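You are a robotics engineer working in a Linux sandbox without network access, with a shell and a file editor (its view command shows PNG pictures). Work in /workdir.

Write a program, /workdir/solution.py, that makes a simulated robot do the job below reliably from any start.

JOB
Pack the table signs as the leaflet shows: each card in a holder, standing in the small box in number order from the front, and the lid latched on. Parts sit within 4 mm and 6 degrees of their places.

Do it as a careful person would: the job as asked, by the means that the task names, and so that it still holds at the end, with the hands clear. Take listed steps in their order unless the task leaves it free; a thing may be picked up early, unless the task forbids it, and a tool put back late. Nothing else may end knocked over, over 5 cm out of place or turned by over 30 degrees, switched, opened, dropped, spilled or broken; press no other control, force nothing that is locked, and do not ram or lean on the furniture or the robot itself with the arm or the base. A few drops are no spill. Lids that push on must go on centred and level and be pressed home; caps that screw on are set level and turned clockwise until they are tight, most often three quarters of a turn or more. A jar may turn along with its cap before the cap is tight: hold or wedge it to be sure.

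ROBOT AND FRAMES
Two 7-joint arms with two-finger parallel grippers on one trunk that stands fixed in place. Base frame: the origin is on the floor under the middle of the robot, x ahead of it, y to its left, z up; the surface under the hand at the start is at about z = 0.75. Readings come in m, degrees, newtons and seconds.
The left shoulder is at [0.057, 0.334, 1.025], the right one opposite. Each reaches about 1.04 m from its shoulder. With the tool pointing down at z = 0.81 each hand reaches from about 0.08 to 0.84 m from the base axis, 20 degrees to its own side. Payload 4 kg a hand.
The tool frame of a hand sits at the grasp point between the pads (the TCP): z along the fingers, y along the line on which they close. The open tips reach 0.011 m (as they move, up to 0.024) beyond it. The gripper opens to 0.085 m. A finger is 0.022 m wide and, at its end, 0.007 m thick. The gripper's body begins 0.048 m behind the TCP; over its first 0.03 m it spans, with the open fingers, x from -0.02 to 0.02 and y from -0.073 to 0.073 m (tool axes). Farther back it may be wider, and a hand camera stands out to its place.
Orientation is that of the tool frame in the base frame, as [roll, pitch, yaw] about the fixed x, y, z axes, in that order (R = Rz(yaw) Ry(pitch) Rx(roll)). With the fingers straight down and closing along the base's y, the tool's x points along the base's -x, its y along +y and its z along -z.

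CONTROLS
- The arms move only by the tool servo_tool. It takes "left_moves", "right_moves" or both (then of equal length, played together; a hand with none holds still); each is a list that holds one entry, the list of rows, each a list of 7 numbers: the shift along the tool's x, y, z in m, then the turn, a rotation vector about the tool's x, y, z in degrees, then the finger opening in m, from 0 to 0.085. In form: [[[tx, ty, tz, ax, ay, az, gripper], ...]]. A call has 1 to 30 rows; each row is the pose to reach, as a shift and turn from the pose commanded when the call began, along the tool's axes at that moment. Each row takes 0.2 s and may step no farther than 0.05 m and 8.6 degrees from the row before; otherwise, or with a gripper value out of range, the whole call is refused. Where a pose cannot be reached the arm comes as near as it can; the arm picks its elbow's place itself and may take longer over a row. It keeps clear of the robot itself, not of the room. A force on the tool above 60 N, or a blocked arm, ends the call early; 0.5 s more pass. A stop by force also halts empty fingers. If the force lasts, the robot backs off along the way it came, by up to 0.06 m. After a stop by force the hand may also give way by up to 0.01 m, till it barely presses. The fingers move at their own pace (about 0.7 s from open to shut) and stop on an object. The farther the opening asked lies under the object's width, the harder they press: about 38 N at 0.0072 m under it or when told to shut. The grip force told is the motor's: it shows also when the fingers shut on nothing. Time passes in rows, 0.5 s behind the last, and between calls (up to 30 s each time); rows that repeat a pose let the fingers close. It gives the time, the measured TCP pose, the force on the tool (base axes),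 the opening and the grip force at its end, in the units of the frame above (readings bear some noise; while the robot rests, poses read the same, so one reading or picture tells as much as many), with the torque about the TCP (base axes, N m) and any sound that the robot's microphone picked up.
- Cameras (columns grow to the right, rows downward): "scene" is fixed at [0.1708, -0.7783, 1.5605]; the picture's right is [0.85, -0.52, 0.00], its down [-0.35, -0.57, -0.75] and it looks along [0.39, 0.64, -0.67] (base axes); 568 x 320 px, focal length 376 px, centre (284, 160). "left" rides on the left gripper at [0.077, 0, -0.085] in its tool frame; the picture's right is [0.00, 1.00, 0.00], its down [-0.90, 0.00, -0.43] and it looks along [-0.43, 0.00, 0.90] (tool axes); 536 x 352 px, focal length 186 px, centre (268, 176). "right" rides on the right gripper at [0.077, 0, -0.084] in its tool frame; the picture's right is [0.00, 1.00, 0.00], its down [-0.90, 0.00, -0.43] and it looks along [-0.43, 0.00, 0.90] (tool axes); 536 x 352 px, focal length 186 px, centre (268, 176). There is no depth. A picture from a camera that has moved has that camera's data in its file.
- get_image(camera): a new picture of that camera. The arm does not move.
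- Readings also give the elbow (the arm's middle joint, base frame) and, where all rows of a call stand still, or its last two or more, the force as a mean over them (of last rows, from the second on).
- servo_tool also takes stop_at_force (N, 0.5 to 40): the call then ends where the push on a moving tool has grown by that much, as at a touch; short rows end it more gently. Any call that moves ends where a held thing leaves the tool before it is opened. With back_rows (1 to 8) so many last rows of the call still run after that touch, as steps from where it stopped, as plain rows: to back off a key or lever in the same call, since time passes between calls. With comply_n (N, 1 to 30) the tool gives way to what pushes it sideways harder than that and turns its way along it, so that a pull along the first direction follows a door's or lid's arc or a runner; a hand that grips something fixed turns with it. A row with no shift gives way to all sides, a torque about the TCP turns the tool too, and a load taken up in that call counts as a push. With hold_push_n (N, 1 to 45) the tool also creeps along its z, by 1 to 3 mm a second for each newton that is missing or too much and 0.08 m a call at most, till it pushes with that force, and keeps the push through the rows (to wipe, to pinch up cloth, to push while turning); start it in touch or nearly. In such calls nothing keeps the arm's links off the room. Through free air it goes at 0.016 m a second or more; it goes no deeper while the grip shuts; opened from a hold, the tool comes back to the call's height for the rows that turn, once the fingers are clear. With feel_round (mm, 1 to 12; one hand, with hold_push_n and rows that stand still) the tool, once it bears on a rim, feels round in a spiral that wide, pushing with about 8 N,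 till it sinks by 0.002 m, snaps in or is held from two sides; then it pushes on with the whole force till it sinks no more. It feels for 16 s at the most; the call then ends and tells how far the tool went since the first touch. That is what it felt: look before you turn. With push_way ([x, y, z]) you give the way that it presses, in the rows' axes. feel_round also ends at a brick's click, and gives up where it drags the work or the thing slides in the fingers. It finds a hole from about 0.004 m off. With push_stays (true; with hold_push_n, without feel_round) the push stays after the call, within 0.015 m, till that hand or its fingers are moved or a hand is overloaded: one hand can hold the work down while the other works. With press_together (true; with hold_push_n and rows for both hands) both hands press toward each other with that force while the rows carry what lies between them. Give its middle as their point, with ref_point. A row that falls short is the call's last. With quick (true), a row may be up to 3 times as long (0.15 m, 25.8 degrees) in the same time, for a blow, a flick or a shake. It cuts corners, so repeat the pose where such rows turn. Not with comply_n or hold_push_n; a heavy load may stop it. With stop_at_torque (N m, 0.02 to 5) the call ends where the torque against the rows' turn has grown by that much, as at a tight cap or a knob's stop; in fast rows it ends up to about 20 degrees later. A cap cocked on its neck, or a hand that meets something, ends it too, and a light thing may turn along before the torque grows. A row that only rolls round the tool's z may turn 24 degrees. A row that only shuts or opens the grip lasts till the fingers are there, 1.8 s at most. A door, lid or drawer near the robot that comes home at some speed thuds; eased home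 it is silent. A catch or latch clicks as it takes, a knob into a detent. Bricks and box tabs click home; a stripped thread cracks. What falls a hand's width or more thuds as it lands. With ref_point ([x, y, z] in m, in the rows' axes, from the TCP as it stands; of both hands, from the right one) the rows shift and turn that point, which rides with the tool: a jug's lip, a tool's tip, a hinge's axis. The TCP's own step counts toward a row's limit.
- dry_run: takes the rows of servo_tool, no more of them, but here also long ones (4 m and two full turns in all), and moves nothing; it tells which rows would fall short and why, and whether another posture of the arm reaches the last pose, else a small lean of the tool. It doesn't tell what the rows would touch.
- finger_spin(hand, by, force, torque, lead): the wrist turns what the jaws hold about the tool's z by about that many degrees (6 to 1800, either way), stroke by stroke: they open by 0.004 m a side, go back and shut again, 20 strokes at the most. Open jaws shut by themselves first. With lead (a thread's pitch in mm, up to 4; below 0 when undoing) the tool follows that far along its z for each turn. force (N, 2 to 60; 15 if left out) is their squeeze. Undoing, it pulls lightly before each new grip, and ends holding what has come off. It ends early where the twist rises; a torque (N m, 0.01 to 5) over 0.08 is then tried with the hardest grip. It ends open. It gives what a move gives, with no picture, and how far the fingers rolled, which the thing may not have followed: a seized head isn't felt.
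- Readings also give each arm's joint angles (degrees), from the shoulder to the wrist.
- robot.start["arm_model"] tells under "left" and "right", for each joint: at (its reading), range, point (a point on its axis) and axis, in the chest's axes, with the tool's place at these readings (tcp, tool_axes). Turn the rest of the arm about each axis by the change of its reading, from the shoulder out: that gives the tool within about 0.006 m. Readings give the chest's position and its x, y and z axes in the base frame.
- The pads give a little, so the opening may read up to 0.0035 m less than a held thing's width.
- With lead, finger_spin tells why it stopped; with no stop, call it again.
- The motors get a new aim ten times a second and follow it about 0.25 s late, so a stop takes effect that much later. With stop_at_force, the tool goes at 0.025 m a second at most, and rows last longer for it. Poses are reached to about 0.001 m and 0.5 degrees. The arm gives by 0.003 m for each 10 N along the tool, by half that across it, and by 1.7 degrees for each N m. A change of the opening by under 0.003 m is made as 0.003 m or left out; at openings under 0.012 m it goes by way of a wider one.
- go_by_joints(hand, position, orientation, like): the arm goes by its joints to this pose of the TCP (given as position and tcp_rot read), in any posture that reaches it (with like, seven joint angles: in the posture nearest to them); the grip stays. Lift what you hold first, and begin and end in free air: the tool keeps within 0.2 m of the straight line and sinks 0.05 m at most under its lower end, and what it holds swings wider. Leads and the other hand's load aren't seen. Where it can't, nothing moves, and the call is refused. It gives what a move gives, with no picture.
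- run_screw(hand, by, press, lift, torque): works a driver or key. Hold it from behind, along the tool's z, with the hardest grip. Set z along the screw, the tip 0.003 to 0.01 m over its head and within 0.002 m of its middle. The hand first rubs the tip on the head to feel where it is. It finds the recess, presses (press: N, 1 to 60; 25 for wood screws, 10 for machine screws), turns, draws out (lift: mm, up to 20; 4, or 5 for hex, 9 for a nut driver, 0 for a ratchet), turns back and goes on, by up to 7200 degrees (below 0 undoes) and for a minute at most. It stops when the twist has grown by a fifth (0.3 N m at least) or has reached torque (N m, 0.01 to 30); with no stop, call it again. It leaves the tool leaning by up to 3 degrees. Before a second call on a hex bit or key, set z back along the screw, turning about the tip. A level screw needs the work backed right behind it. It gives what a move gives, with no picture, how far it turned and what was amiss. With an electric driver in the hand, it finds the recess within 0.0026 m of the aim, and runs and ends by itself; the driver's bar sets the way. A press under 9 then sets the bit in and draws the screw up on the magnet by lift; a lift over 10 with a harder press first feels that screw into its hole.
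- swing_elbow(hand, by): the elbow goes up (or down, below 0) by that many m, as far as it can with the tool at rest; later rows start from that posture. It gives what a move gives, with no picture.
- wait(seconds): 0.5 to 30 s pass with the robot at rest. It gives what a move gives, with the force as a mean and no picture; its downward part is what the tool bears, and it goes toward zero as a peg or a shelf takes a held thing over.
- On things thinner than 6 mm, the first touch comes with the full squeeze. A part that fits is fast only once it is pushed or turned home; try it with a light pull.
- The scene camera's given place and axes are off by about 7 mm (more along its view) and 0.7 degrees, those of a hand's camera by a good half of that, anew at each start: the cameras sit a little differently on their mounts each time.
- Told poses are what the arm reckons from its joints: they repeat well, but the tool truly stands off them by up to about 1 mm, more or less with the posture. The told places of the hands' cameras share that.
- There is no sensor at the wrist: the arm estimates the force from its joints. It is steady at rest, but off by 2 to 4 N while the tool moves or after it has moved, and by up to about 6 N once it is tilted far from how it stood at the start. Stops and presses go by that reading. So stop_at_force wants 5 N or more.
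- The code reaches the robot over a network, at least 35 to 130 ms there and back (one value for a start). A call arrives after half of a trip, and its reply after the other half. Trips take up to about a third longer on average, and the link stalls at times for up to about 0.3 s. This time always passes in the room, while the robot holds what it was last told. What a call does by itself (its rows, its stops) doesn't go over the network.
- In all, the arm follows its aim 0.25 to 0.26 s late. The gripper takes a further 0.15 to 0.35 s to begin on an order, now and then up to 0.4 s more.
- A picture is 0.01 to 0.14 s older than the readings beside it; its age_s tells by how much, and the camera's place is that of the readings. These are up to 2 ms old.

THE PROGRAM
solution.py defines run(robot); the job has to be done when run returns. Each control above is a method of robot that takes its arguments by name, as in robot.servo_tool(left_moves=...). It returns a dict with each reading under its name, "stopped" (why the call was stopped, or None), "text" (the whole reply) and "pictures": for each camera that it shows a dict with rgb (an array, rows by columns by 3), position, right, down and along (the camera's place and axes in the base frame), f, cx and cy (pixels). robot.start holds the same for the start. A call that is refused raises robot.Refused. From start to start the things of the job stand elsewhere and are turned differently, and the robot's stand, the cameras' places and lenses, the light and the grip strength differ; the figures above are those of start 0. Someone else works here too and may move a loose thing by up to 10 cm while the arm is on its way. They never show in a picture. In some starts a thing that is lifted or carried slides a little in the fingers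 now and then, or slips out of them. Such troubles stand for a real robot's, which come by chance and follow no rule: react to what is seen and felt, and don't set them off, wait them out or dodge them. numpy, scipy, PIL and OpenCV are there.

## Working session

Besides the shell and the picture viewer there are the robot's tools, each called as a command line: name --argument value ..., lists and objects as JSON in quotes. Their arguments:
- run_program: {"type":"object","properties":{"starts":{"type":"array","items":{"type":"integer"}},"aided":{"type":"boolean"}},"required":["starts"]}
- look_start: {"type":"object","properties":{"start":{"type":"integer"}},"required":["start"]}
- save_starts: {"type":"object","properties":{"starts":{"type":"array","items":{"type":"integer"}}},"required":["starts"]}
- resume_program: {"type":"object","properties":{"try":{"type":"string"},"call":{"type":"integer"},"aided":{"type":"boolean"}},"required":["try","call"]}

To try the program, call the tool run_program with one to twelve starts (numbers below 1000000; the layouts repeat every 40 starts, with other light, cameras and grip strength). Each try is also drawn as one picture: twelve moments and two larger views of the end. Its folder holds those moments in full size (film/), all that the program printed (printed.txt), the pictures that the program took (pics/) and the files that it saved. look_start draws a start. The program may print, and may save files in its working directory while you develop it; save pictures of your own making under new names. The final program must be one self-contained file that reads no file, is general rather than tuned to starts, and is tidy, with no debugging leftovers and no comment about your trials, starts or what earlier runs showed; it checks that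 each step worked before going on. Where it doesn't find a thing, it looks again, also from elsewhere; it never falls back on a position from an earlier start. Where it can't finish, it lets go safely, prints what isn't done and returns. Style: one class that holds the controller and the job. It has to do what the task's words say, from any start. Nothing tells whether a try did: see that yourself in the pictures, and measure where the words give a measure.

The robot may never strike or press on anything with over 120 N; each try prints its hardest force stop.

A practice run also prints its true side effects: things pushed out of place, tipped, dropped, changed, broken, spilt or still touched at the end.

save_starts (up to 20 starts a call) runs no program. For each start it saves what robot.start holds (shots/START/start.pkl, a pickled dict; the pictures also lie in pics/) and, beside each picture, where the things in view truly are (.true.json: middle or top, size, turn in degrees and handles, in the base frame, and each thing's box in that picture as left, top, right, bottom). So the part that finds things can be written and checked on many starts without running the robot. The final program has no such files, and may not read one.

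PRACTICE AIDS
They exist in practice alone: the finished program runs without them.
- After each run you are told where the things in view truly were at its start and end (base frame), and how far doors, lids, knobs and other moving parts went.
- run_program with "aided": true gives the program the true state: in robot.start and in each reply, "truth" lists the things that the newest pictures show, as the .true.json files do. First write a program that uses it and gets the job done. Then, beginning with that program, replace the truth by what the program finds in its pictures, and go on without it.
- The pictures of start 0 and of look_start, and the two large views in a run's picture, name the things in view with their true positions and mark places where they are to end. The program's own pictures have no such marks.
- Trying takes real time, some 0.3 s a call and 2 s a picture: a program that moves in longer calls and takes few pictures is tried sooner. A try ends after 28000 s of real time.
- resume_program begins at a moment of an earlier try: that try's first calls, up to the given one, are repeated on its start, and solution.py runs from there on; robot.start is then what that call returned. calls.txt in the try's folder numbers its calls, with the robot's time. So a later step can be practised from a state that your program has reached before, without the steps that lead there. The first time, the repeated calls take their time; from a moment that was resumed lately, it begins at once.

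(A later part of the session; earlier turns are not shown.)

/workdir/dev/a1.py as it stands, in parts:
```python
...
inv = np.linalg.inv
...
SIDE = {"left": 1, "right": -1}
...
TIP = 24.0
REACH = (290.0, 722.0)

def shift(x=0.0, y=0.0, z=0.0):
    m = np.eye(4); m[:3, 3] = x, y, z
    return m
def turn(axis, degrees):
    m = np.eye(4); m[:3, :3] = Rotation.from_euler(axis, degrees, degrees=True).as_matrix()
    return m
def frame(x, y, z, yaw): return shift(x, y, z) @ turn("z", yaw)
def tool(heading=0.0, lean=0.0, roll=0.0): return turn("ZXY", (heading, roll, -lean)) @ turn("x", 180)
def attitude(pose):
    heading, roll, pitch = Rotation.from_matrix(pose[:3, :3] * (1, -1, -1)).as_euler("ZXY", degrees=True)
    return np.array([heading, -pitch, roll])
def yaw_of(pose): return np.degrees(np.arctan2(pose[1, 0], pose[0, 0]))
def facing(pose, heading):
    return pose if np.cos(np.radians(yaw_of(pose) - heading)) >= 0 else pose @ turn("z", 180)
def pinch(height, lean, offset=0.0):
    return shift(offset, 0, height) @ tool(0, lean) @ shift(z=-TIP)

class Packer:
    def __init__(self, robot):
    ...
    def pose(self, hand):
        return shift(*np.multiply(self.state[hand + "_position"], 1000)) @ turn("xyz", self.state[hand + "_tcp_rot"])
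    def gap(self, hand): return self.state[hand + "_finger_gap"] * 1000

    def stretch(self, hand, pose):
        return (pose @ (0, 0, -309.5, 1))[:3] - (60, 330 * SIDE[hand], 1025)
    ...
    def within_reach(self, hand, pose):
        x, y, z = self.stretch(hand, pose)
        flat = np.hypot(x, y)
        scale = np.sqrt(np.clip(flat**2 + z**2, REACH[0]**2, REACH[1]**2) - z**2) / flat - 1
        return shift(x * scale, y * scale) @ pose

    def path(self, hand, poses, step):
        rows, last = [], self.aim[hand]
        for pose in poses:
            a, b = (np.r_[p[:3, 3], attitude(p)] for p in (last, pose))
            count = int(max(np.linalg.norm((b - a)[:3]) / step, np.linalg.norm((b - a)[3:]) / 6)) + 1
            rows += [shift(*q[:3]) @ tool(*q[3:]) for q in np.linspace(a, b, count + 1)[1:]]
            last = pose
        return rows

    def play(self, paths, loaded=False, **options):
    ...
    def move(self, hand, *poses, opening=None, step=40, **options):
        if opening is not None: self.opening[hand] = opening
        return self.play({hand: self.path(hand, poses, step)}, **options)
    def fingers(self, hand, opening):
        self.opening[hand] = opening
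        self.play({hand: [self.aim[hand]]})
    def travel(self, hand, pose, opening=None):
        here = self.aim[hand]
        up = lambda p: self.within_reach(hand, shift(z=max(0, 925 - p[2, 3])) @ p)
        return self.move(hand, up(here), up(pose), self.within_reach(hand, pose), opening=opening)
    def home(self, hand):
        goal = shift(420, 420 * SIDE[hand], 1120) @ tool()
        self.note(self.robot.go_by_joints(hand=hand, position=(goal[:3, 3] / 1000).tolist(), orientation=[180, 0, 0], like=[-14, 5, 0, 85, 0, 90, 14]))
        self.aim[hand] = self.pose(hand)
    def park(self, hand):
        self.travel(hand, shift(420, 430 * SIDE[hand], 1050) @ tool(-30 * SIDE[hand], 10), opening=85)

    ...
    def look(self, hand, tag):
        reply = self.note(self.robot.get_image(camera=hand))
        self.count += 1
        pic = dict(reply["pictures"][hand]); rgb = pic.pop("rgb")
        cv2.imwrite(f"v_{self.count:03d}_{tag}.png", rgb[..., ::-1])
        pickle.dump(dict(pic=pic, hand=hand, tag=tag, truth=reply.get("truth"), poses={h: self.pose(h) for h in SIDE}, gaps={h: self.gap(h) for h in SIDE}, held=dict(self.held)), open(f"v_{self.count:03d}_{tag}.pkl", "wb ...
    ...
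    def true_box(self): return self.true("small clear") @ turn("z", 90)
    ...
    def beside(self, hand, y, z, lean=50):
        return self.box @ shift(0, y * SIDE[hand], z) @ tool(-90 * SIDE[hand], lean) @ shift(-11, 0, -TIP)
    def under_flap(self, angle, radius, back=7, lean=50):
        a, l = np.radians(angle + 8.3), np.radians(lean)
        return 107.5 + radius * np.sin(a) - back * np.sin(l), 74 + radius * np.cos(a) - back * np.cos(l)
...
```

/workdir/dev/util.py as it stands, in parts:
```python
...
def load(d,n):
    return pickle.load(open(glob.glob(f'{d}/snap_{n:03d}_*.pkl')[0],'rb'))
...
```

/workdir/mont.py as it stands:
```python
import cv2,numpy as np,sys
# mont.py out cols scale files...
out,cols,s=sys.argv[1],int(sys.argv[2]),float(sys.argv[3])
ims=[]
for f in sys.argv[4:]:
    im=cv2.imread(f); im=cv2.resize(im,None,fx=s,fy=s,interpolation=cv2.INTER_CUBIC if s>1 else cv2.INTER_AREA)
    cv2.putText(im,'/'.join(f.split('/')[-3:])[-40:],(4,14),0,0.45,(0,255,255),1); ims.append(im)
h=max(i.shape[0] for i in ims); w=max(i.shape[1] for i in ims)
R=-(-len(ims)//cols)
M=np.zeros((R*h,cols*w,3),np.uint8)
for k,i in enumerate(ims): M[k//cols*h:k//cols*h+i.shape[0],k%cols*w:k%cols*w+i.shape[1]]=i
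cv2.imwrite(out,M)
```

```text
  SLIP yellow table left d [ 0.  -0.1  0.8] tilt 4 want 0.3 gap 1.5 t 182.2 at [0.618, -0.222, 0.857]
card green 40 -30.0 direct False
  handover gap 1.5 [0.2, -1.1, -1.4] [2.0, -2.4, 0.4]
card blue 40 -30.0 direct False
  handover gap 1.5 [2.1, 0.3, -1.1] [1.5, -2.4, 0.5]
  SLIP blue table right d [ 0.7  0.8 -1.2] tilt 2 want 0.1 gap 1.5 t 297.9 at [0.62, -0.008, 0.899]
  SLIP blue table right d [ 0.8  0.9 -0.8] tilt 2 want 0.2 gap 1.5 t 301.8 at [0.62, -0.008, 0.899]
  RESULT latch left 99.7
lid lean 0 gap 15.6
  set down [0.2 0.2 0.3]
  RESULT lid [-2.1  0.7  0. ] 0 0
  push 90.0 [23.3 28.3] [-0.0, -0.0] 2

start 55: the program ran to its end; ended at 381 s after 235 calls; force stops 0; side effects: none; picture: runs/027_start55/film.png
truly, at the start (base frame, m): small clear box middle [0.643, -0.09, 0.797], turned -95.0 degrees; lid with the black handle middle [0.627, -0.37, 0.769], turned -77.0 degrees; acrylic sign holder middle [0.512, 0.156, 0.781], turned -77.0 degrees; red table card middle [0.563, 0.342, 0.791], turned -4.0 degrees; acrylic sign holder middle [0.598, 0.163, 0.781], turned -92.0 degrees; yellow table card middle [0.559, 0.282, 0.791], turned -4.0 degrees; acrylic sign holder middle [0.679, 0.163, 0.781], turned -95.0 degrees; green table card middle [0.565, 0.372, 0.791], turned -4.0 degrees; acrylic sign holder middle [0.83, 0.089, 0.781], turned -105.0 degrees; blue table card middle [0.56, 0.308, 0.791], turned -4.0 degrees; card rack middle [0.561, 0.325, 0.76], turned -4.0 degrees; marker pack middle [0.565, 0.435, 0.759], turned -3.0 degrees; right latch of the small box middle [0.634, -0.203, 0.81], turned to 158.0 degrees (shut 0.0, open 158.0); left latch of the small box middle [0.652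, 0.023, 0.81], turned to 158.0 degrees (shut 0.0, open 158.0); red timer middle [0.715, 0.435, 0.759], turned -95.0 degrees; brown kit box inner wall middle [0.64, 0.531, 0.751], turned to -0.0 degrees (shut 90.0, open 0.0)
truly, at the end (base frame, m): small clear box middle [0.644, -0.09, 0.797], turned -95.0 degrees; lid with the black handle middle [0.643, -0.089, 0.85], turned -95.0 degrees; acrylic sign holder middle [0.705, -0.096, 0.785], turned -95.0 degrees; red table card middle [0.582, -0.084, 0.793], turned -96.0 degrees; acrylic sign holder middle [0.583, -0.084, 0.785], turned -96.0 degrees; yellow table card middle [0.624, -0.088, 0.793], turned -95.0 degrees; acrylic sign holder middle [0.624, -0.087, 0.785], turned -95.0 degrees; green table card middle [0.665, -0.092, 0.793], turned -95.0 degrees; acrylic sign holder middle [0.665, -0.092, 0.785], turned -95.0 degrees; blue table card middle [0.705, -0.096, 0.793], turned -95.0 degrees; marker pack middle [0.565, 0.435, 0.759], turned -3.0 degrees; card rack middle [0.561, 0.324, 0.76], turned -4.0 degrees; right latch of the small box middle [0.635, -0.197, 0.84], turned to 0.0 degrees (shut 0.0, open 158.0)
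truly, parts that move: right latch of the small box turns from 0 (shut) to 158 (open) degrees: 158 at the start, -0 to 158 on the way, 0 at the end; left latch of the small box turns from 0 (shut) to 158 (open) degrees: 158 at the start, -0 to 158 on the way, -0 at the end; brown kit box inner wall turns from 90 (shut) to 0 (open) degrees: -0 at the start, -0 to -0 on the way, -0 at the end; brown kit box left front ear turns from 90 (shut) to 0 (open) degrees: -0 at the start, -0 to -0 on the way, -0 at the end; brown kit box wall top turns from 90 (shut) to 0 (open) degrees: -0 at the start, -0 to -0 on the way, -0 at the end
  SLIP holder right d [-0.  -0.1 -3.7] tilt 10 want 9.8 gap 7.3 t 40.2 at [0.699, -0.095, 0.895]
  SLIP red table left d [-0.3 -0.8 -3.9] tilt 1 want 0.1 gap 1.6 t 135.8 at [0.619, 0.124, 0.896]
  SLIP red table left d [-0.5 -1.2 -5.2] tilt 2 want 0.2 gap 1.6 t 139.1 at [0.619, 0.124, 0.895]
  SLIP red table left d [-0.1 -1.   1. ] tilt 2 want 0.2 gap 1.6 t 142.6 at [0.619, 0.124, 0.895]
  SLIP yellow table left d [-0.6 -0.2 -7.3] tilt 3 want 0.4 gap 1.6 t 177.9 at [0.623, -0.087, 0.893]
  SLIP yellow table left d [-0.2  0.  -0.1] tilt 2 want 0.3 gap 1.6 t 179.3 at [0.623, -0.088, 0.857]
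card blue 30 -22.5 direct False
  handover gap 1.6 [2.2, 2.0, -1.6] [-0.9, 0.3, -1.0]
lid lean 0 gap 15.6
  set down [-0.3  0.1  0.9]
  RESULT lid [-0.1  1.   0. ] 0 0
  push 104.0 [10.7 10.4] [-0.0, -0.0] 2
```

```bash
cd /workdir; r=runs; python3 mont.py v/m.png 3 1.0 $(ls $r/027_start44/v_*shut.png) $(ls $r/027_start44/v_*latchlid.png | tail -1) $(ls $r/027_start50/v_*shut.png) $(ls $r/027_start50/v_*latchlid.png | tail -1) $(ls $r/027_start48/v_*survey.png | tail -2) $(ls $r/027_start49/v_*survey.png | tail -1) $(ls $r/027_start52/v_*survey.png | tail -2) $(ls $r/027_start46/v_*survey.png | tail -1); python3 - <<'E'
import pickle,glob
fs=set()
for k in range(40):
    d=pickle.load(open(f'shots/{k}/start.pkl','rb'))
    for h in('left','right'):
        p=d['pictures'][h]; fs.add((round(p['f'],2),p['cx'],p['cy'],p['rgb'].shape))
print(fs)
E
tail -32 runs/027_start44/calls.txt | tr '\n' ';'; echo; tail -34 runs/027_start50/calls.txt | tr '\n' ';'
```

```text
{(186.2, 268.0, 176.0, (352, 536, 3))}
228 389.0 s servo_tool;229 389.2 s get_image;230 390.2 s servo_tool;231 392.4 s servo_tool;232 392.6 s get_image;233 393.9 s servo_tool;234 395.3 s servo_tool;235 397.0 s servo_tool;236 397.2 s get_image;237 402.1 s servo_tool;238 402.2 s get_image;239 405.4 s servo_tool;240 405.6 s get_image;241 407.3 s servo_tool;242 411.3 s servo_tool;243 412.4 s servo_tool;244 413.4 s servo_tool;245 414.5 s servo_tool;246 415.5 s servo_tool;247 416.6 s servo_tool;248 417.6 s servo_tool;249 418.7 s servo_tool;250 419.7 s servo_tool;251 420.9 s servo_tool;252 422.0 s servo_tool;253 423.1 s servo_tool;254 424.3 s servo_tool;255 427.7 s servo_tool;256 427.8 s get_image;257 428.0 s get_image;258 431.9 s servo_tool;259 435.5 s servo_tool;
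227 391.3 s servo_tool;228 391.4 s get_image;229 392.6 s servo_tool;230 394.0 s servo_tool;231 395.4 s servo_tool;232 395.5 s get_image;233 400.4 s servo_tool;234 400.5 s get_image;235 403.5 s servo_tool;236 403.6 s get_image;237 405.3 s servo_tool;238 409.3 s servo_tool;239 410.3 s servo_tool;240 411.3 s servo_tool;241 412.3 s servo_tool;242 413.4 s servo_tool;243 414.4 s servo_tool;244 415.4 s servo_tool;245 416.4 s servo_tool;246 417.4 s servo_tool;247 418.5 s servo_tool;248 419.5 s servo_tool;249 420.5 s servo_tool;250 421.5 s servo_tool;251 422.5 s servo_tool;252 423.5 s servo_tool;253 424.5 s servo_tool;254 425.5 s servo_tool;255 426.5 s servo_tool;256 429.8 s servo_tool;257 429.9 s get_image;258 430.0 s get_image;259 433.8 s servo_tool;260 437.4 s servo_tool;
```

View /workdir/v/m.png

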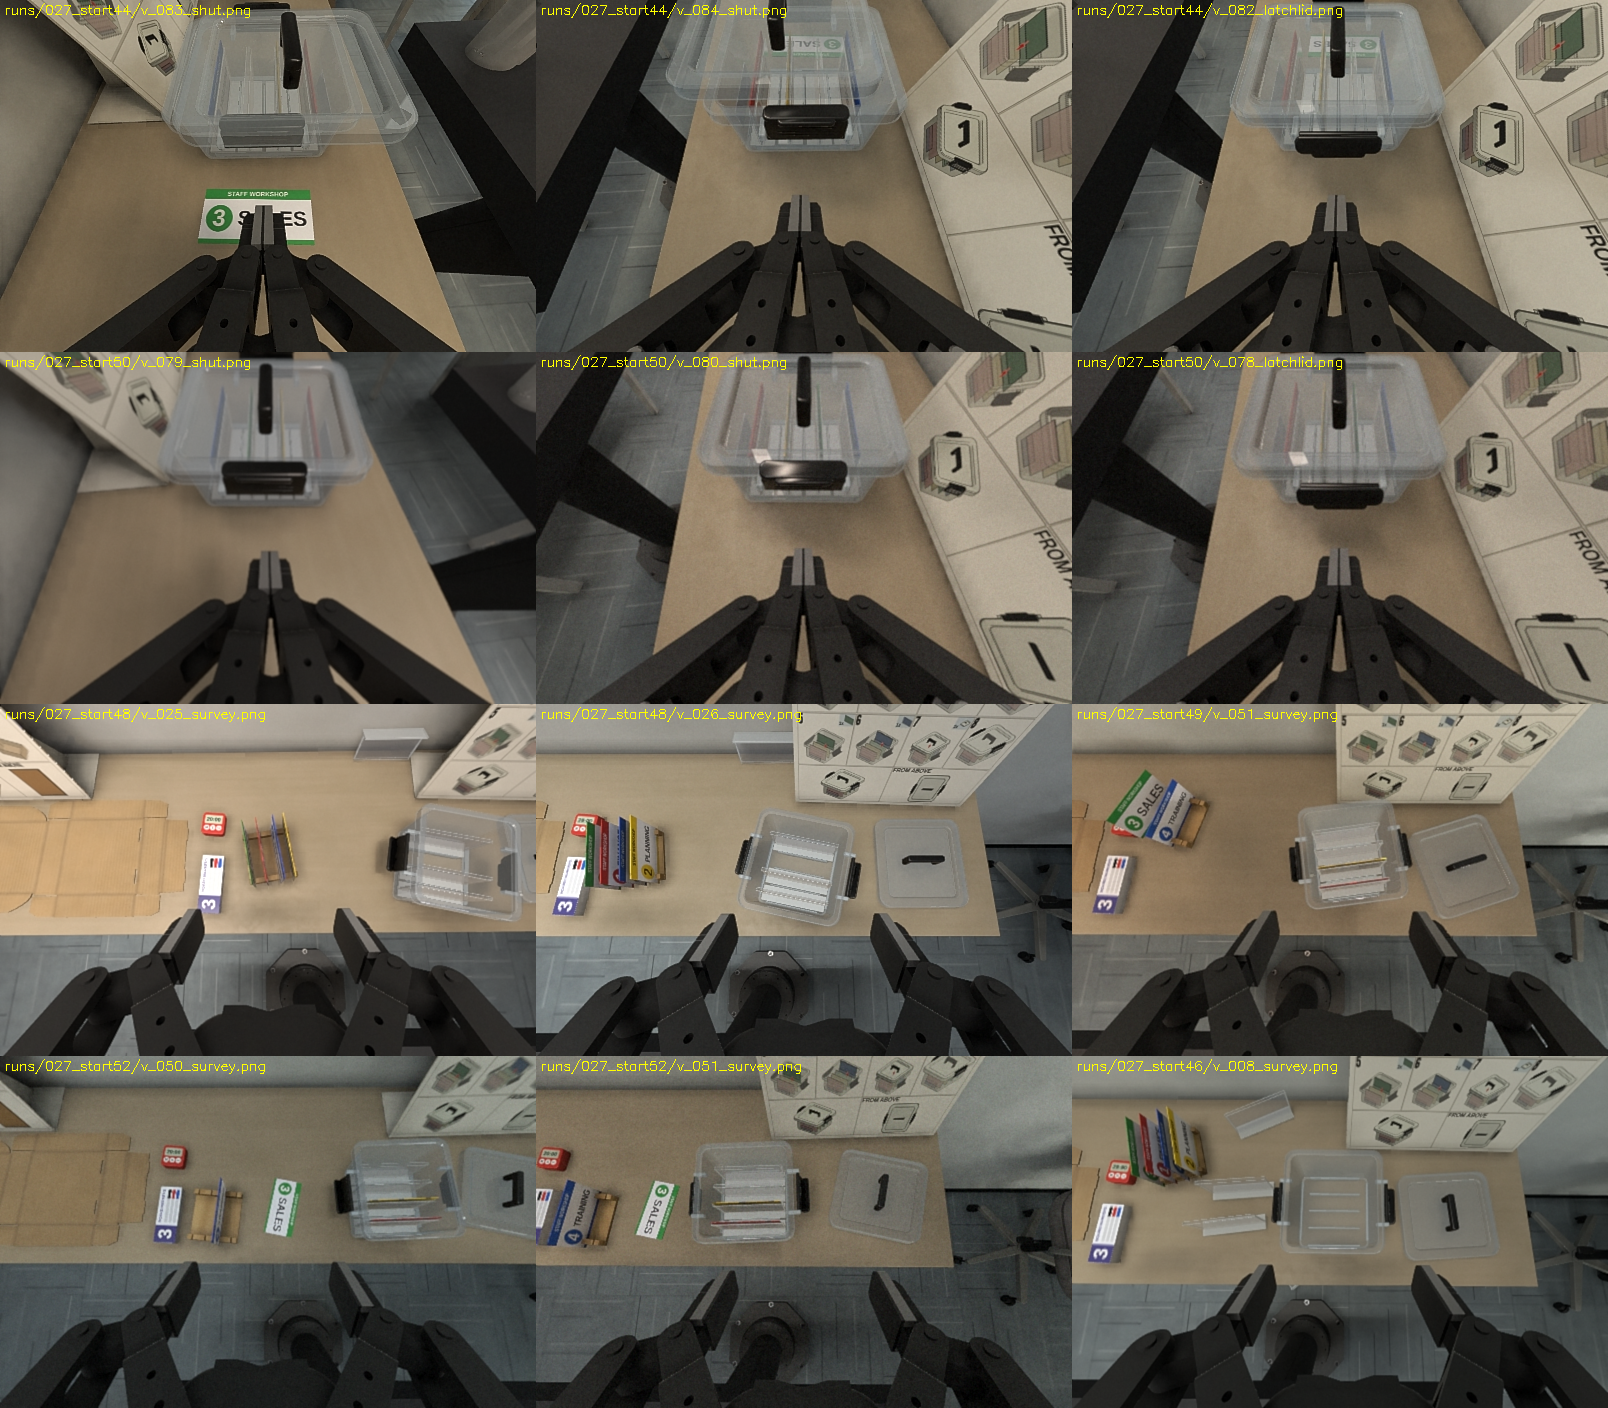

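```bash
cd /workdir; cat > dev/x3.py <<'E'

class X(Packer):
    def tell(self, tag):
        t = self.truth; b = self.true_box()
        lid = t["lid with the black handle"]
        tips = [(inv(b) @ self.pose(h) @ (11, 0, TIP, 1))[:3] for h in SIDE]
        print(tag, "box", (inv(self.box) @ b)[:3, 3], round(yaw_of(inv(self.box) @ b)), t["small clear box"]["tilt"], "lid", (inv(b) @ np.r_[np.multiply(lid["centre"], 1000), 1])[:3], lid["tilt"], [t[h + " latch of the small box"]["now"] for h in SIDE], *tips, *[np.array(self.state[h + "_force"]) for h in SIDE])
    def run(self):
        self.opening = {h: 0 for h in SIDE}
        for h in SIDE: self.look(h, "x")
        self.box = self.true_box()
        both = lambda points, **kw: self.play({h: [self.beside(h, *p) for p in points] for h in SIDE}, **kw)
        both([(170, 90), (155, 72), (140, 60), (130, 54), (130, 54)]); self.tell("under")
        pts = [self.under_flap(a, 29.5) for a in range(105, 40, -5)] + [(122, 88.5), (120, 90), (118, 91.5), (116, 92.5)]
        for k in range(0, len(pts), 3): both(pts[k:k + 3], loaded=True); self.tell(np.array(pts[k:k + 3][-1]))
        for y in np.arange(114, 80, -4.0):
            ok = both([(y + 2, 94), (y, 94)], loaded=True); self.tell(y)
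            if self.clicks > 1: break
def run(robot): X(robot).run()
E
cat dev/a1.py dev/x3.py > solution.py
```

```text
(no output)
```

resume_program --try "027_start50" --call 236 --aided true

```text
start 50: the program ran to its end; ended at 418 s after 14 calls; force stops 0; side effects: sign box latch right is still touched; sign box latch left is still touched; picture: runs/028_start50/film.png
truly, at the start (base frame, m): small clear box middle [0.637, -0.207, 0.797], turned -96.0 degrees; lid with the black handle middle [0.617, -0.466, 0.769], turned 91.0 degrees; acrylic sign holder middle [0.495, 0.044, 0.781], turned -87.0 degrees; red table card middle [0.589, 0.211, 0.791], turned 3.0 degrees; acrylic sign holder middle [0.59, 0.024, 0.781], turned -88.0 degrees; yellow table card middle [0.592, 0.151, 0.791], turned 3.0 degrees; acrylic sign holder middle [0.676, 0.04, 0.781], turned -83.0 degrees; green table card middle [0.588, 0.241, 0.791], turned 3.0 degrees; acrylic sign holder middle [0.784, 0.066, 0.781], turned -104.0 degrees; blue table card middle [0.591, 0.178, 0.791], turned 3.0 degrees; right latch of the small box middle [0.625, -0.32, 0.81], turned to 158.0 degrees (shut 0.0, open 158.0); card rack middle [0.59, 0.195, 0.76], turned 3.0 degrees; left latch of the small box middle [0.65, -0.094, 0.81], turned to 158.0 degrees (shut 0.0, open 158.0); marker pack middle [0.565, 0.335, 0.759], turned -3.0 degrees
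truly, at the end (base frame, m): small clear box middle [0.638, -0.208, 0.798], turned -96.0 degrees; lid with the black handle middle [0.638, -0.209, 0.851], turned 84.0 degrees; acrylic sign holder middle [0.698, -0.216, 0.785], turned -96.0 degrees; red table card middle [0.577, -0.201, 0.794], turned -96.0 degrees; acrylic sign holder middle [0.577, -0.201, 0.785], turned -96.0 degrees; yellow table card middle [0.617, -0.207, 0.794], turned -96.0 degrees; acrylic sign holder middle [0.617, -0.207, 0.785], turned -96.0 degrees; green table card middle [0.658, -0.212, 0.793], turned -96.0 degrees; acrylic sign holder middle [0.658, -0.212, 0.785], turned -96.0 degrees; blue table card middle [0.698, -0.216, 0.793], turned -96.0 degrees; left latch of the small box middle [0.649, -0.102, 0.84], turned to -0.0 degrees (shut 0.0, open 158.0); right latch of the small box middle [0.627, -0.315, 0.84], turned to -0.0 degrees (shut 0.0, open 158.0); table sign leaflet middle [0.858, -0.39, 0.895], turned -90.0 degrees; card rack middle [0.59, 0.195, 0.76], turned 3.0 degrees
truly, parts that move: right latch of the small box turns from 0 (shut) to 158 (open) degrees: 158 at the start, -0 to 158 on the way, -0 at the end; left latch of the small box turns from 0 (shut) to 158 (open) degrees: 158 at the start, -0 to 158 on the way, -0 at the end; brown kit box left front ear turns from 90 (shut) to 0 (open) degrees: -0 at the start, -0 to -0 on the way, -0 at the end; brown kit box left side turns from 90 (shut) to 0 (open) degrees: 0 at the start, 0 to 0 on the way, 0 at the end; brown kit box inner wall turns from 90 (shut) to 0 (open) degrees: -0 at the start, -0 to -0 on the way, -0 at the end; brown kit box wall top turns from 90 (shut) to 0 (open) degrees: -0 at the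 start, -0 to -0 on the way, -0 at the end
under box [0. 0. 0.] 0 0 lid [  0.1  -1.  100. ] 0 [63.9, 65.9] [ -0.3 130.   53.4] [   0.1 -130.    53.5] [-1.1  0.4  2.2] [-0.3  0.6  2.1]
[130.8  62.7] box [0. 0. 0.] 0 0 lid [  0.1  -1.  100. ] 0 [63.9, 65.9] [  0.1 131.3  63.3] [  -0.1 -130.5   63.4] [-0.5 -0.5  1. ] [-0.4  0.8  1.2]
[131.6  70.4] box [0. 0. 0.] 0 0 lid [  0.1  -1.  100. ] 0 [63.9, 65.9] [  0.1 132.1  71. ] [   0.4 -131.8   71.2] [-1.6 -0.5  1.6] [-0.8  1.4 -0.3]
[130.4  78. ] box [0. 0. 0.] 0 0 lid [  0.1  -1.  101. ] 0 [54.1, 56.2] [ -0.1 130.5  78.1] [   0.  -130.    78.2] [-0.7  0.6  1.2] [-0.8  1.   0.5]
[127.2  85. ] box [0. 0. 0.] 0 0 lid [  0.1  -1.  101. ] 0 [37.9, 38.6] [  0.1 127.1  85.4] [   0.  -126.7   85.7] [-1.5 -0.7  1.6] [-0.9  1.   1. ]
  MOVED blue table card [0.699, -0.213, 0.793] [0.695, -0.217, 0.793] -95.0 0 t 411.8
[120  90] box [-1.9 -1.2  0. ] 1 0 lid [  0.   0. 100.] 0 [22.2, 19.7] [  4.4 121.1  90.7] [  -0.3 -118.8   90.2] [-0.2 -0.9  3.3] [-0.3  0.9  1.3]
[116.   92.5] box [-1.9 -1.2  0. ] 1 0 lid [  0.   0. 101.] 0 [12.9, 8.3] [  4.  116.8  92.6] [  -0.  -114.7   92.5] [-0.1 -0.6  2.6] [-0.6 -0.4  0.4]
114.0 box [-1.9 -1.2  0. ] 1 0 lid [  0.   0. 101.] 0 [8.3, 7.8] [  3.4 115.2  94. ] [   0.3 -114.8   94. ] [-0.2  0.1  2. ] [ 0.1 -2.4  1. ]
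110.0 box [-1.9 -1.2  0. ] 1 0 lid [  0.   0. 101.] 0 [6.4, 6.9] [  4.1 114.4  93.8] [   0.3 -114.4   94.2] [-2.6  6.1  3. ] [-1.3 -6.9  0.9]
106.0 box [-1.  -0.1  0. ] 0 0 lid [  0.  -0. 101.] 0 [-0.0, 6.4] [  3.  111.9  94.1] [   2.  -114.1   94. ] [-0.8  7.7  2.7] [-1.  -9.7 -0.2]
102.0 box [-1.  -0.1  0. ] 0 0 lid [  1.    0.1 101. ] 0 [-0.0, 5.7] [  3.6 111.8  93.8] [   2.1 -113.6   94. ] [-2.5 13.8  3.4] [ -3.3 -13.9   0.7]
98.0 box [1.  0.1 0. ] 0 0 lid [  0.1  -1.  101. ] 0 [-0.0, -0.0] [  3.6 111.4  93.8] [   0.8 -112.    94.7] [-1.  18.1  4.4] [ -3.3 -16.4   1.6]
```

```bash
cd /workdir; python3 - <<'E'
s=open('dev/a1.py').read()
old=s[s.index('def attitude'):s.index('def yaw_of')]
new='''def attitude(pose):
    rotation = Rotation.from_matrix(pose[:3, :3] * (1, -1, -1))
    _, _, z, w = rotation.as_quat(canonical=True)
    heading = 2 * np.degrees(np.arctan2(z, w))
    tilt = (Rotation.from_euler("z", -heading, degrees=True) * rotation).as_rotvec(degrees=True)
    return np.array([tilt[0], tilt[1], heading])
def spin(vector):
    m = np.eye(4); m[:3, :3] = Rotation.from_rotvec(vector, degrees=True).as_matrix()
    return m
'''
s=s.replace(old,new).replace("shift(*q[:3]) @ tool(*q[3:]) for q","shift(*q[:3]) @ turn(\"z\", q[5]) @ spin((q[3], q[4], 0)) @ tool() for q")
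open('dev/a1.py','w').write(s)
E
cat > dev/x4.py <<'E'

class X(Packer):
    def dry(self, hand, poses):
        rows = []
        for p in poses:
            s = inv(self.aim[hand]) @ p
            rows.append([*(s[:3, 3] / 1000), *Rotation.from_matrix(s[:3, :3]).as_rotvec(degrees=True), 0.03])
        r = self.robot.dry_run(**{hand + "_moves": [rows]})
        return r["text"]
    def run(self):
        for h in SIDE: self.home(h)
        for hand in SIDE:
            self.travel(hand, shift(480, 120, 950) @ tool(0, 0))
            for xe in (390, 440, 540):
                for yc in (20, 120, 220):
                    for lean in (30, 45):
                        card = frame(xe + 42, yc, 751, -90 * SIDE[hand]) @ turn("x", 90 * SIDE[hand])
                        g = card @ pinch(48, lean, -30)
                        up = frame(xe - 20, yc, 850, -90 * SIDE[hand]) @ pinch(48, lean, -30)
                        a = self.aim[hand]
                        poses = self.path(hand, [up, shift(-50, 0, 50) @ g, shift(-50) @ g, g, shift(z=30) @ g, shift(100) @ up], 200)
                        idx = np.unique(np.linspace(0, len(poses) - 1, 30).astype(int))
                        t = self.dry(hand, [poses[i] for i in idx])
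                        print(hand, xe, yc, lean, g[:3, 2], round(np.linalg.norm(self.stretch(hand, shift(-50) @ g))), t[:170].replace("\n", " "))
            self.park(hand)
def run(robot): X(robot).run()
E
cat dev/a1.py dev/x4.py > solution.py
cat > dev/ds.py <<'E'
import glob,pickle,cv2,numpy as np,sys,os
from scipy.spatial.transform import Rotation
np.set_printoptions(precision=1,suppress=True,linewidth=170)
inv=np.linalg.inv
def ld(f):
    d=pickle.load(open(f,'rb')); d['rgb']=cv2.imread(f[:-3]+'png')[...,::-1].copy(); d['file']=f; return d
def files(tag,runs='02[467]'): return sorted(glob.glob(f'/workdir/runs/{runs}*/v_*_{tag}.pkl'))
E
cd dev; python3 - <<'E'
from ds import *
for f in files('survey')[:60:2]:
    if '_001_' not in f and '_002_' not in f: continue
    d=ld(f);p=d['pic'];C=np.array([p['right'],p['down'],p['along']]).T;c=np.array(p['position'])*1000
    out=[]
    for y in(0,400):
        xs=np.arange(300,1150,1.0);P=np.c_[xs,xs*0+y,xs*0+750];q=(P-c)@C;uv=q[:,:2]/q[:,2:]*186.2+(267.5,175.5)
        im=d['rgb'].astype(np.float32);v=cv2.remap(im,uv[None,:,0].astype(np.float32),uv[None,:,1].astype(np.float32),1)[0]
        w=v[:,0]-v[:,2];m=w>np.percentile(w,60)*0.6;out+=[xs[m][0],xs[m][-1]]
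    mp=[t['centre'][0] for t in d['truth'] if 'marker' in t['name']]
    print(f.split('/')[-2],out,mp)
E
```

```text
024_start22 [np.float64(493.0), np.float64(972.0), np.float64(497.0), np.float64(965.0)] [0.615]
026_start41 [np.float64(499.0), np.float64(1039.0), np.float64(498.0), np.float64(971.0)] [0.615]
026_start43 [np.float64(459.0), np.float64(925.0), np.float64(447.0), np.float64(1040.0)] [0.565]
026_start51 [np.float64(497.0), np.float64(934.0), np.float64(494.0), np.float64(958.0)] [0.615]
026_start54 [np.float64(494.0), np.float64(966.0), np.float64(494.0), np.float64(974.0)] [0.615]
026_start59 [np.float64(544.0), np.float64(1025.0), np.float64(548.0), np.float64(1026.0)] []
026_start71 [np.float64(450.0), np.float64(882.0), np.float64(432.0), np.float64(880.0)] [0.515]
027_start40 [np.float64(316.0), np.float64(1037.0), np.float64(325.0), np.float64(1037.0)] [0.465]
027_start42 [np.float64(430.0), np.float64(882.0), np.float64(436.0), np.float64(882.0)] [0.515]
027_start44 [np.float64(413.0), np.float64(1042.0), np.float64(431.0), np.float64(812.0)] [0.465]
027_start45 [np.float64(425.0), np.float64(1041.0), np.float64(439.0), np.float64(884.0)] [0.515]
027_start46 [np.float64(426.0), np.float64(1038.0), np.float64(415.0), np.float64(875.0)] [0.515]
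027_start47 [np.float64(447.0), np.float64(936.0), np.float64(448.0), np.float64(933.0)] [0.565]
027_start48 [np.float64(442.0), np.float64(1039.0), np.float64(442.0), np.float64(880.0)] [0.515]
027_start49 [np.float64(423.0), np.float64(1036.0), np.float64(427.0), np.float64(879.0)] [0.515]
027_start50 [np.float64(448.0), np.float64(1042.0), np.float64(448.0), np.float64(927.0)] [0.565]
027_start52 [np.float64(452.0), np.float64(933.0), np.float64(452.0), np.float64(935.0)] [0.565]
027_start53 [np.float64(453.0), np.float64(1041.0), np.float64(458.0), np.float64(934.0)] [0.565]
027_start55 [np.float64(446.0), np.float64(933.0), np.float64(445.0), np.float64(937.0)] [0.565]
```

run_program --starts '[0]'

```text
start 0: the program ran to its end; ended at 30 s after 42 calls; force stops 0; side effects: none; picture: runs/029_start0/film.png
truly, at the start (base frame, m): small clear box middle [0.541, -0.086, 0.797], turned -88.0 degrees; lid with the black handle middle [0.522, -0.376, 0.769], turned 48.0 degrees; acrylic sign holder middle [0.411, 0.137, 0.781], turned -90.0 degrees; red table card middle [0.538, 0.329, 0.791], turned -10.0 degrees; acrylic sign holder middle [0.51, 0.138, 0.781], turned -88.0 degrees; yellow table card middle [0.528, 0.27, 0.791], turned -10.0 degrees; acrylic sign holder middle [0.58, 0.132, 0.781], turned -93.0 degrees; green table card middle [0.543, 0.359, 0.791], turned -10.0 degrees; acrylic sign holder middle [0.701, 0.138, 0.781], turned -62.0 degrees; blue table card middle [0.532, 0.296, 0.791], turned -10.0 degrees; right latch of the small box middle [0.545, -0.2, 0.81], turned to 158.0 degrees (shut 0.0, open 158.0); left latch of the small box middle [0.537, 0.027, 0.81], turned to 158.0 degrees (shut 0.0, open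 158.0); card rack middle [0.535, 0.312, 0.76], turned -10.0 degrees; marker pack middle [0.465, 0.435, 0.759], turned -3.0 degrees; red timer middle [0.615, 0.435, 0.759], turned -95.0 degrees; table sign leaflet middle [0.759, -0.29, 0.895], turned -90.0 degrees
truly, at the end (base frame, m): small clear box middle [0.541, -0.086, 0.797], turned -88.0 degrees; lid with the black handle middle [0.522, -0.376, 0.769], turned 48.0 degrees; acrylic sign holder middle [0.411, 0.137, 0.781], turned -90.0 degrees; red table card middle [0.538, 0.329, 0.791], turned -10.0 degrees; acrylic sign holder middle [0.51, 0.138, 0.781], turned -88.0 degrees; yellow table card middle [0.528, 0.27, 0.791], turned -10.0 degrees; acrylic sign holder middle [0.58, 0.132, 0.781], turned -93.0 degrees; green table card middle [0.543, 0.359, 0.791], turned -10.0 degrees; acrylic sign holder middle [0.701, 0.138, 0.781], turned -62.0 degrees; blue table card middle [0.532, 0.296, 0.791], turned -10.0 degrees; marker pack middle [0.465, 0.435, 0.759], turned -3.0 degrees; card rack middle [0.535, 0.312, 0.76], turned -10.0 degrees; brown kit box inner wall middle [0.54, 0.531, 0.751], turned to -0.0 degrees (shut 90.0, open 0.0); brown kit box left front ear middle [0.417, 0.591, 0.751], turned to -0.0 degrees (shut 90.0, open 0.0); brown kit box wall top middle [0.54, 0.56, 0.751], turned to -0.0 degrees (shut 90.0, open 0.0); red timer middle [0.615, 0.435, 0.759], turned -95.0 degrees
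truly, parts that move: right latch of the small box turns from 0 (shut) to 158 (open) degrees: 158 at the start, 158 to 158 on the way, 158 at the end; left latch of the small box turns from 0 (shut) to 158 (open) degrees: 158 at the start, 158 to 158 on the way, 158 at the end; brown kit box inner wall turns from 90 (shut) to 0 (open) degrees: -0 at the start, -0 to -0 on the way, -0 at the end; brown kit box left front ear turns from 90 (shut) to 0 (open) degrees: -0 at the start, -0 to -0 on the way, -0 at the end; brown kit box wall top turns from 90 (shut) to 0 (open) degrees: -0 at the start, -0 to -0 on the way, -0 at the end
3: joint 4 at its end (1 is at the shoulder); short by 0.005 m and 4.0 degrees; 
right 390 120 30 [ 0.9  0.5 -0. ] 373 right hand would fall short: row 20, 21 (row 20: the arm would meet the robot's body; short by 0.057 m and 0.0 degrees; another posture of the arm reaches the last pose)
right 390 120 45 [ 0.7  0.7 -0. ] 332 right hand would fall short: row 16, 17, 18, 20 (row 16: joint 4, 6 at its end (1 is at the shoulder); short by 0.005 m and 3.0 degrees; another posture of the arm reache
right 390 220 30 [ 0.9  0.5 -0. ] 447 right hand would fall short: row 20 (row 20: the arm would meet the robot's body; short by 0.052 m and 0.0 degrees; another posture of the arm reaches the last pose)
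right 390 220 45 [ 0.7  0.7 -0. ] 397 right hand would fall short: row 20 (row 20: the arm would meet the robot's body; short by 0.047 m and 0.0 degrees; another posture of the arm reaches the last pose)
right 440 20 30 [ 0.9  0.5 -0. ] 316 right hand would fall short: row 15, 16, 17, 18, 19, 20, 21, 22, 23, 24, 29, 30 (row 15: joint 4 at its end (1 is at the shoulder); short by 0.015 m and 11.0 degrees; ano
right 440 20 45 [ 0.7  0.7 -0. ] 300 right hand would fall short: row 14, 15, 16, 17, 18, 19, 20, 21, 22, 23, 24 (row 14: joint 4 at its end (1 is at the shoulder); short by 0.005 m and 3.0 degrees; another 
right 440 120 30 [ 0.9  0.5 -0. ] 375 right hand would fall short: row 20, 21 (row 20: the arm would meet the robot's body; short by 0.059 m and 0.0 degrees; another posture of the arm reaches the last pose)
right 440 120 45 [ 0.7  0.7 -0. ] 342 right hand would fall short: row 20 (row 20: the arm would meet the robot's body; short by 0.062 m and 0.0 degrees; another posture of the arm reaches the last pose)
right 440 220 30 [ 0.9  0.5 -0. ] 448 right hand would fall short: row 20 (row 20: the arm would meet the robot's body; short by 0.043 m and 0.0 degrees; another posture of the arm reaches the last pose)
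right 440 220 45 [ 0.7  0.7 -0. ] 404 right hand would fall short: row 20 (row 20: the arm would meet the robot's body; short by 0.035 m and 0.0 degrees; another posture of the arm reaches the last pose)
right 540 20 30 [ 0.9  0.5 -0. ] 342 every row is in reach
right 540 20 45 [ 0.7  0.7 -0. ] 343 every row is in reach
right 540 120 30 [ 0.9  0.5 -0. ] 397 every row is in reach
right 540 120 45 [ 0.7  0.7 -0. ] 380 every row is in reach
right 540 220 30 [ 0.9  0.5 -0. ] 467 every row is in reach
right 540 220 45 [ 0.7  0.7 -0. ] 437 every row is in reach
```

```bash
cd /workdir; grep ^left runs/029_start0/printed.txt | cut -c1-230
```

```text
left 390 20 30 [ 0.9 -0.5 -0. ] 297 left hand would fall short: row 13, 14, 15, 16, 17, 18, 19, 20, 21, 22, 23, 24, 25, 29, 30 (row 13: joint 4 at its end (1 is at the shoulder); short by 0.004 m and 2.0 de
left 390 20 45 [ 0.7 -0.7 -0. ] 280 left hand would fall short: row 13, 14, 15, 16, 17, 18, 19, 20, 21, 22, 23, 24, 25, 26 (row 13: joint 4 at its end (1 is at the shoulder); short by 0.01 m and 8.0 degrees
left 390 120 30 [ 0.9 -0.5 -0. ] 275 left hand would fall short: row 13, 14, 15, 16, 17, 18, 19, 20, 21, 22, 23, 24, 25, 26, 27 (row 13: joint 4 at its end (1 is at the shoulder); short by 0.014 m and 10.0 d
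left 390 120 45 [ 0.7 -0.7 -0. ] 282 left hand would fall short: row 13, 14, 15, 16, 17, 18, 19, 20, 21, 22, 23, 24, 25, 26 (row 13: joint 4 at its end (1 is at the shoulder); short by 0.013 m and 10.0 degre
left 390 220 30 [ 0.9 -0.5 -0. ] 288 left hand would fall short: row 13, 14, 15, 16, 17, 18, 19, 20, 21, 22, 23, 24, 25, 26, 27 (row 13: joint 4 at its end (1 is at the shoulder); short by 0.012 m and 9.0 de
left 390 220 45 [ 0.7 -0.7 -0. ] 318 left hand would fall short: row 13, 14, 15, 16, 17, 18, 19, 20, 21, 22, 23, 24, 25 (row 13: joint 4 at its end (1 is at the shoulder); short by 0.004 m and 3.0 degrees; a
left 440 20 30 [ 0.9 -0.5 -0. ] 299 left hand would fall short: row 14, 15, 16, 17, 18, 19, 20, 21, 22, 23, 24, 25, 28, 29, 30 (row 14: joint 4 at its end (1 is at the shoulder); short by 0.008 m and 5.0 de
left 440 20 45 [ 0.7 -0.7 -0. ] 291 left hand would fall short: row 14, 15, 16, 17, 18, 19, 20, 21, 22, 23, 24 (row 14: joint 4 at its end (1 is at the shoulder); short by 0.009 m and 7.0 degrees; another p
left 440 120 30 [ 0.9 -0.5 -0. ] 277 left hand would fall short: row 14, 15, 16, 17, 18, 19, 20, 21, 22, 23, 24, 25 (row 14: joint 4 at its end (1 is at the shoulder); short by 0.018 m and 13.0 degrees; anot
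left 440 120 45 [ 0.7 -0.7 -0. ] 293 left hand would fall short: row 14, 15, 16, 17, 18, 19, 20, 21, 22, 23, 24, 25 (row 14: joint 4 at its end (1 is at the shoulder); short by 0.013 m and 11.0 degrees; anot
left 440 220 30 [ 0.9 -0.5 -0. ] 290 left hand would fall short: row 14, 15, 16, 17, 18, 19, 20, 21, 22, 23, 24, 25 (row 14: joint 4 at its end (1 is at the shoulder); short by 0.017 m and 12.0 degrees; anot
left 440 220 45 [ 0.7 -0.7 -0. ] 327 left hand would fall short: row 14, 15, 16, 17, 18, 19, 20, 21, 22, 23 (row 14: joint 4 at its end (1 is at the shoulder); short by 0.004 m and 3.0 degrees; another postu
left 540 20 30 [ 0.9 -0.5 -0. ] 326 left hand would fall short: row 17, 18, 19, 20, 28, 29, 30 (row 17: joint 4 at its end (1 is at the shoulder); short by 0.017 m and 12.0 degrees; another posture of the a
left 540 20 45 [ 0.7 -0.7 -0. ] 335 every row is in reach
left 540 120 30 [ 0.9 -0.5 -0. ] 306 left hand would fall short: row 15, 16, 17, 18, 19, 20, 21, 22, 23 (row 15: joint 4 at its end (1 is at the shoulder); short by 0.008 m and 5.0 degrees; another posture o
left 540 120 45 [ 0.7 -0.7 -0. ] 337 left hand would fall short: row 17, 19, 20, 21 (row 17: joint 4 at its end (1 is at the shoulder); short by 0.014 m and 11.0 degrees; another posture of the arm reaches t
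left 540 220 30 [ 0.9 -0.5 -0. ] 318 left hand would fall short: row 15, 16, 17, 18, 19, 20, 21, 22, 23 (row 15: joint 4 at its end (1 is at the shoulder); short by 0.007 m and 5.0 degrees; another posture o
left 540 220 45 [ 0.7 -0.7 -0. ] 367 every row is in reach
```

```bash
cd /workdir; grep -A16 " 281.3 s" runs/027_start44/calls.txt | tr '\n' ';'; echo; grep -A16 " 212.4 s" runs/027_start52/calls.txt | tr '\n' ';'
cat > dev/x5.py <<'E'

class X(Packer):
    def path(self, hand, poses, step):
        return [self.within_reach(hand, p) for p in super().path(hand, poses, step * 0.8)]
    def flat(self, name, header):
        t = next(t for k, t in self.truth.items() if name in k)
        yaw = t["yaw"] + 90
        if np.cos(np.radians(yaw - header)) < 0: yaw += 180
        print("card", t["centre"], t["yaw"], t["tilt"], "header", yaw)
        return frame(t["centre"][0] * 1000, t["centre"][1] * 1000, 751.5, yaw + 180)
    def run(self):
        hand, XE, name = "left", 345, "green table"
        self.home(hand)
        self.travel(hand, shift(500, 50, 950) @ tool(0, 20), opening=85)
        self.look(hand, "flat")
        self.box = self.true_box()
        card = self.flat(name, -90)      # x axis from header to foot
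        press = shift(12, 0, 0) @ tool() @ shift(z=-17)
        goal = frame(XE + 9, 150, 751.5, -15)
        self.travel(hand, shift(z=90) @ card @ press, opening=50)
        self.look(hand, "flat")
        self.move(hand, shift(z=12) @ card @ press, step=20)
        zero = np.array(self.state[hand + "_force"])
        print(self.move(hand, shift(z=-12) @ card @ press, step=4, stop_at_force=6), self.pose(hand)[:3, 3], self.state[hand + "_force"] - zero)
        held = inv(self.aim[hand]) @ card
        mid = frame(card[0, 3] - 40, self.box[1, 3] + 235, 751.5, yaw_of(card))
        for p in (mid, frame(XE + 90, 80, 751.5, -15), goal):
            self.move(hand, p @ inv(held), step=15, loaded=True, hold_push_n=8)
            print(self.pose(hand)[:3, 3], self.state[hand + "_force"] - zero, (self.pose(hand) @ held)[:3, 3], yaw_of(self.pose(hand) @ held)); self.flat(name, yaw_of(p) + 180)
        self.aim[hand] = self.pose(hand)
        self.move(hand, shift(z=20) @ self.aim[hand], shift(30, 0, 120) @ self.aim[hand], step=15)
        self.fingers(hand, 85)
        self.look(hand, "edge")
        card = self.flat(name, 180)
        card = card @ shift(35) @ turn("z", -90) @ turn("x", 90)
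        grip = pinch(52, 40, 0)
        g = card @ grip
        print("tool z", g[:3, 2], "stretch", np.linalg.norm(self.stretch(hand, g)), "tip", g @ (0, 0, 24, 1))
        upright = frame(520, 230, 870, -90) @ grip
        self.move(hand, upright, opening=24)
        self.move(hand, shift(-40, 40, 120) @ g @ shift(z=-50), g @ shift(z=-50))
        print(np.round(self.state[hand + "_joint angles"]), self.state[hand + "_elbow"])
        self.look(hand, "edgenear")
        print(self.move(hand, g, step=10, stop_at_force=8), (inv(g) @ self.pose(hand))[:3, 3], np.round(self.state[hand + "_joint angles"]))
        self.look(hand, "edgenear")
        self.fingers(hand, 0)
        print("gap", self.gap(hand), self.state[hand + "_force"])
        self.held[hand] = name, inv(self.pose(hand)) @ card
        self.move(hand, shift(z=20) @ g, shift(0, 30, 150) @ g, upright, step=30)
        self.look(hand, "own")
        print(np.round(self.state[hand + "_joint angles"]), self.state[hand + "_elbow"], self.truth["green table card"])
def run(robot): X(robot).run()
E
sed -i 's/^REACH = (290.0/REACH = (303.0/' dev/a1.py; cat dev/a1.py dev/x5.py > solution.py
```

```text
173 281.3 s servo_tool;174 281.4 s get_image;175 286.1 s servo_tool;176 287.4 s servo_tool;177 290.1 s servo_tool;178 292.7 s servo_tool;179 292.9 s get_image;180 293.1 s get_image;181 295.9 s servo_tool;182 298.4 s servo_tool;183 300.9 s servo_tool;184 301.1 s get_image;185 302.8 s servo_tool;186 303.6 s servo_tool;187 303.7 s get_image;188 306.1 s servo_tool;189 307.6 s servo_tool;
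137 212.4 s servo_tool;138 215.9 s servo_tool;139 216.1 s get_image;140 216.2 s get_image;141 220.0 s servo_tool;142 223.6 s servo_tool;143 226.3 s servo_tool;144 228.8 s servo_tool;145 228.9 s get_image;146 229.1 s get_image;147 231.9 s servo_tool;148 234.5 s servo_tool;149 236.6 s servo_tool;150 236.7 s get_image;151 238.5 s servo_tool;152 239.4 s servo_tool;153 239.5 s get_image;
```

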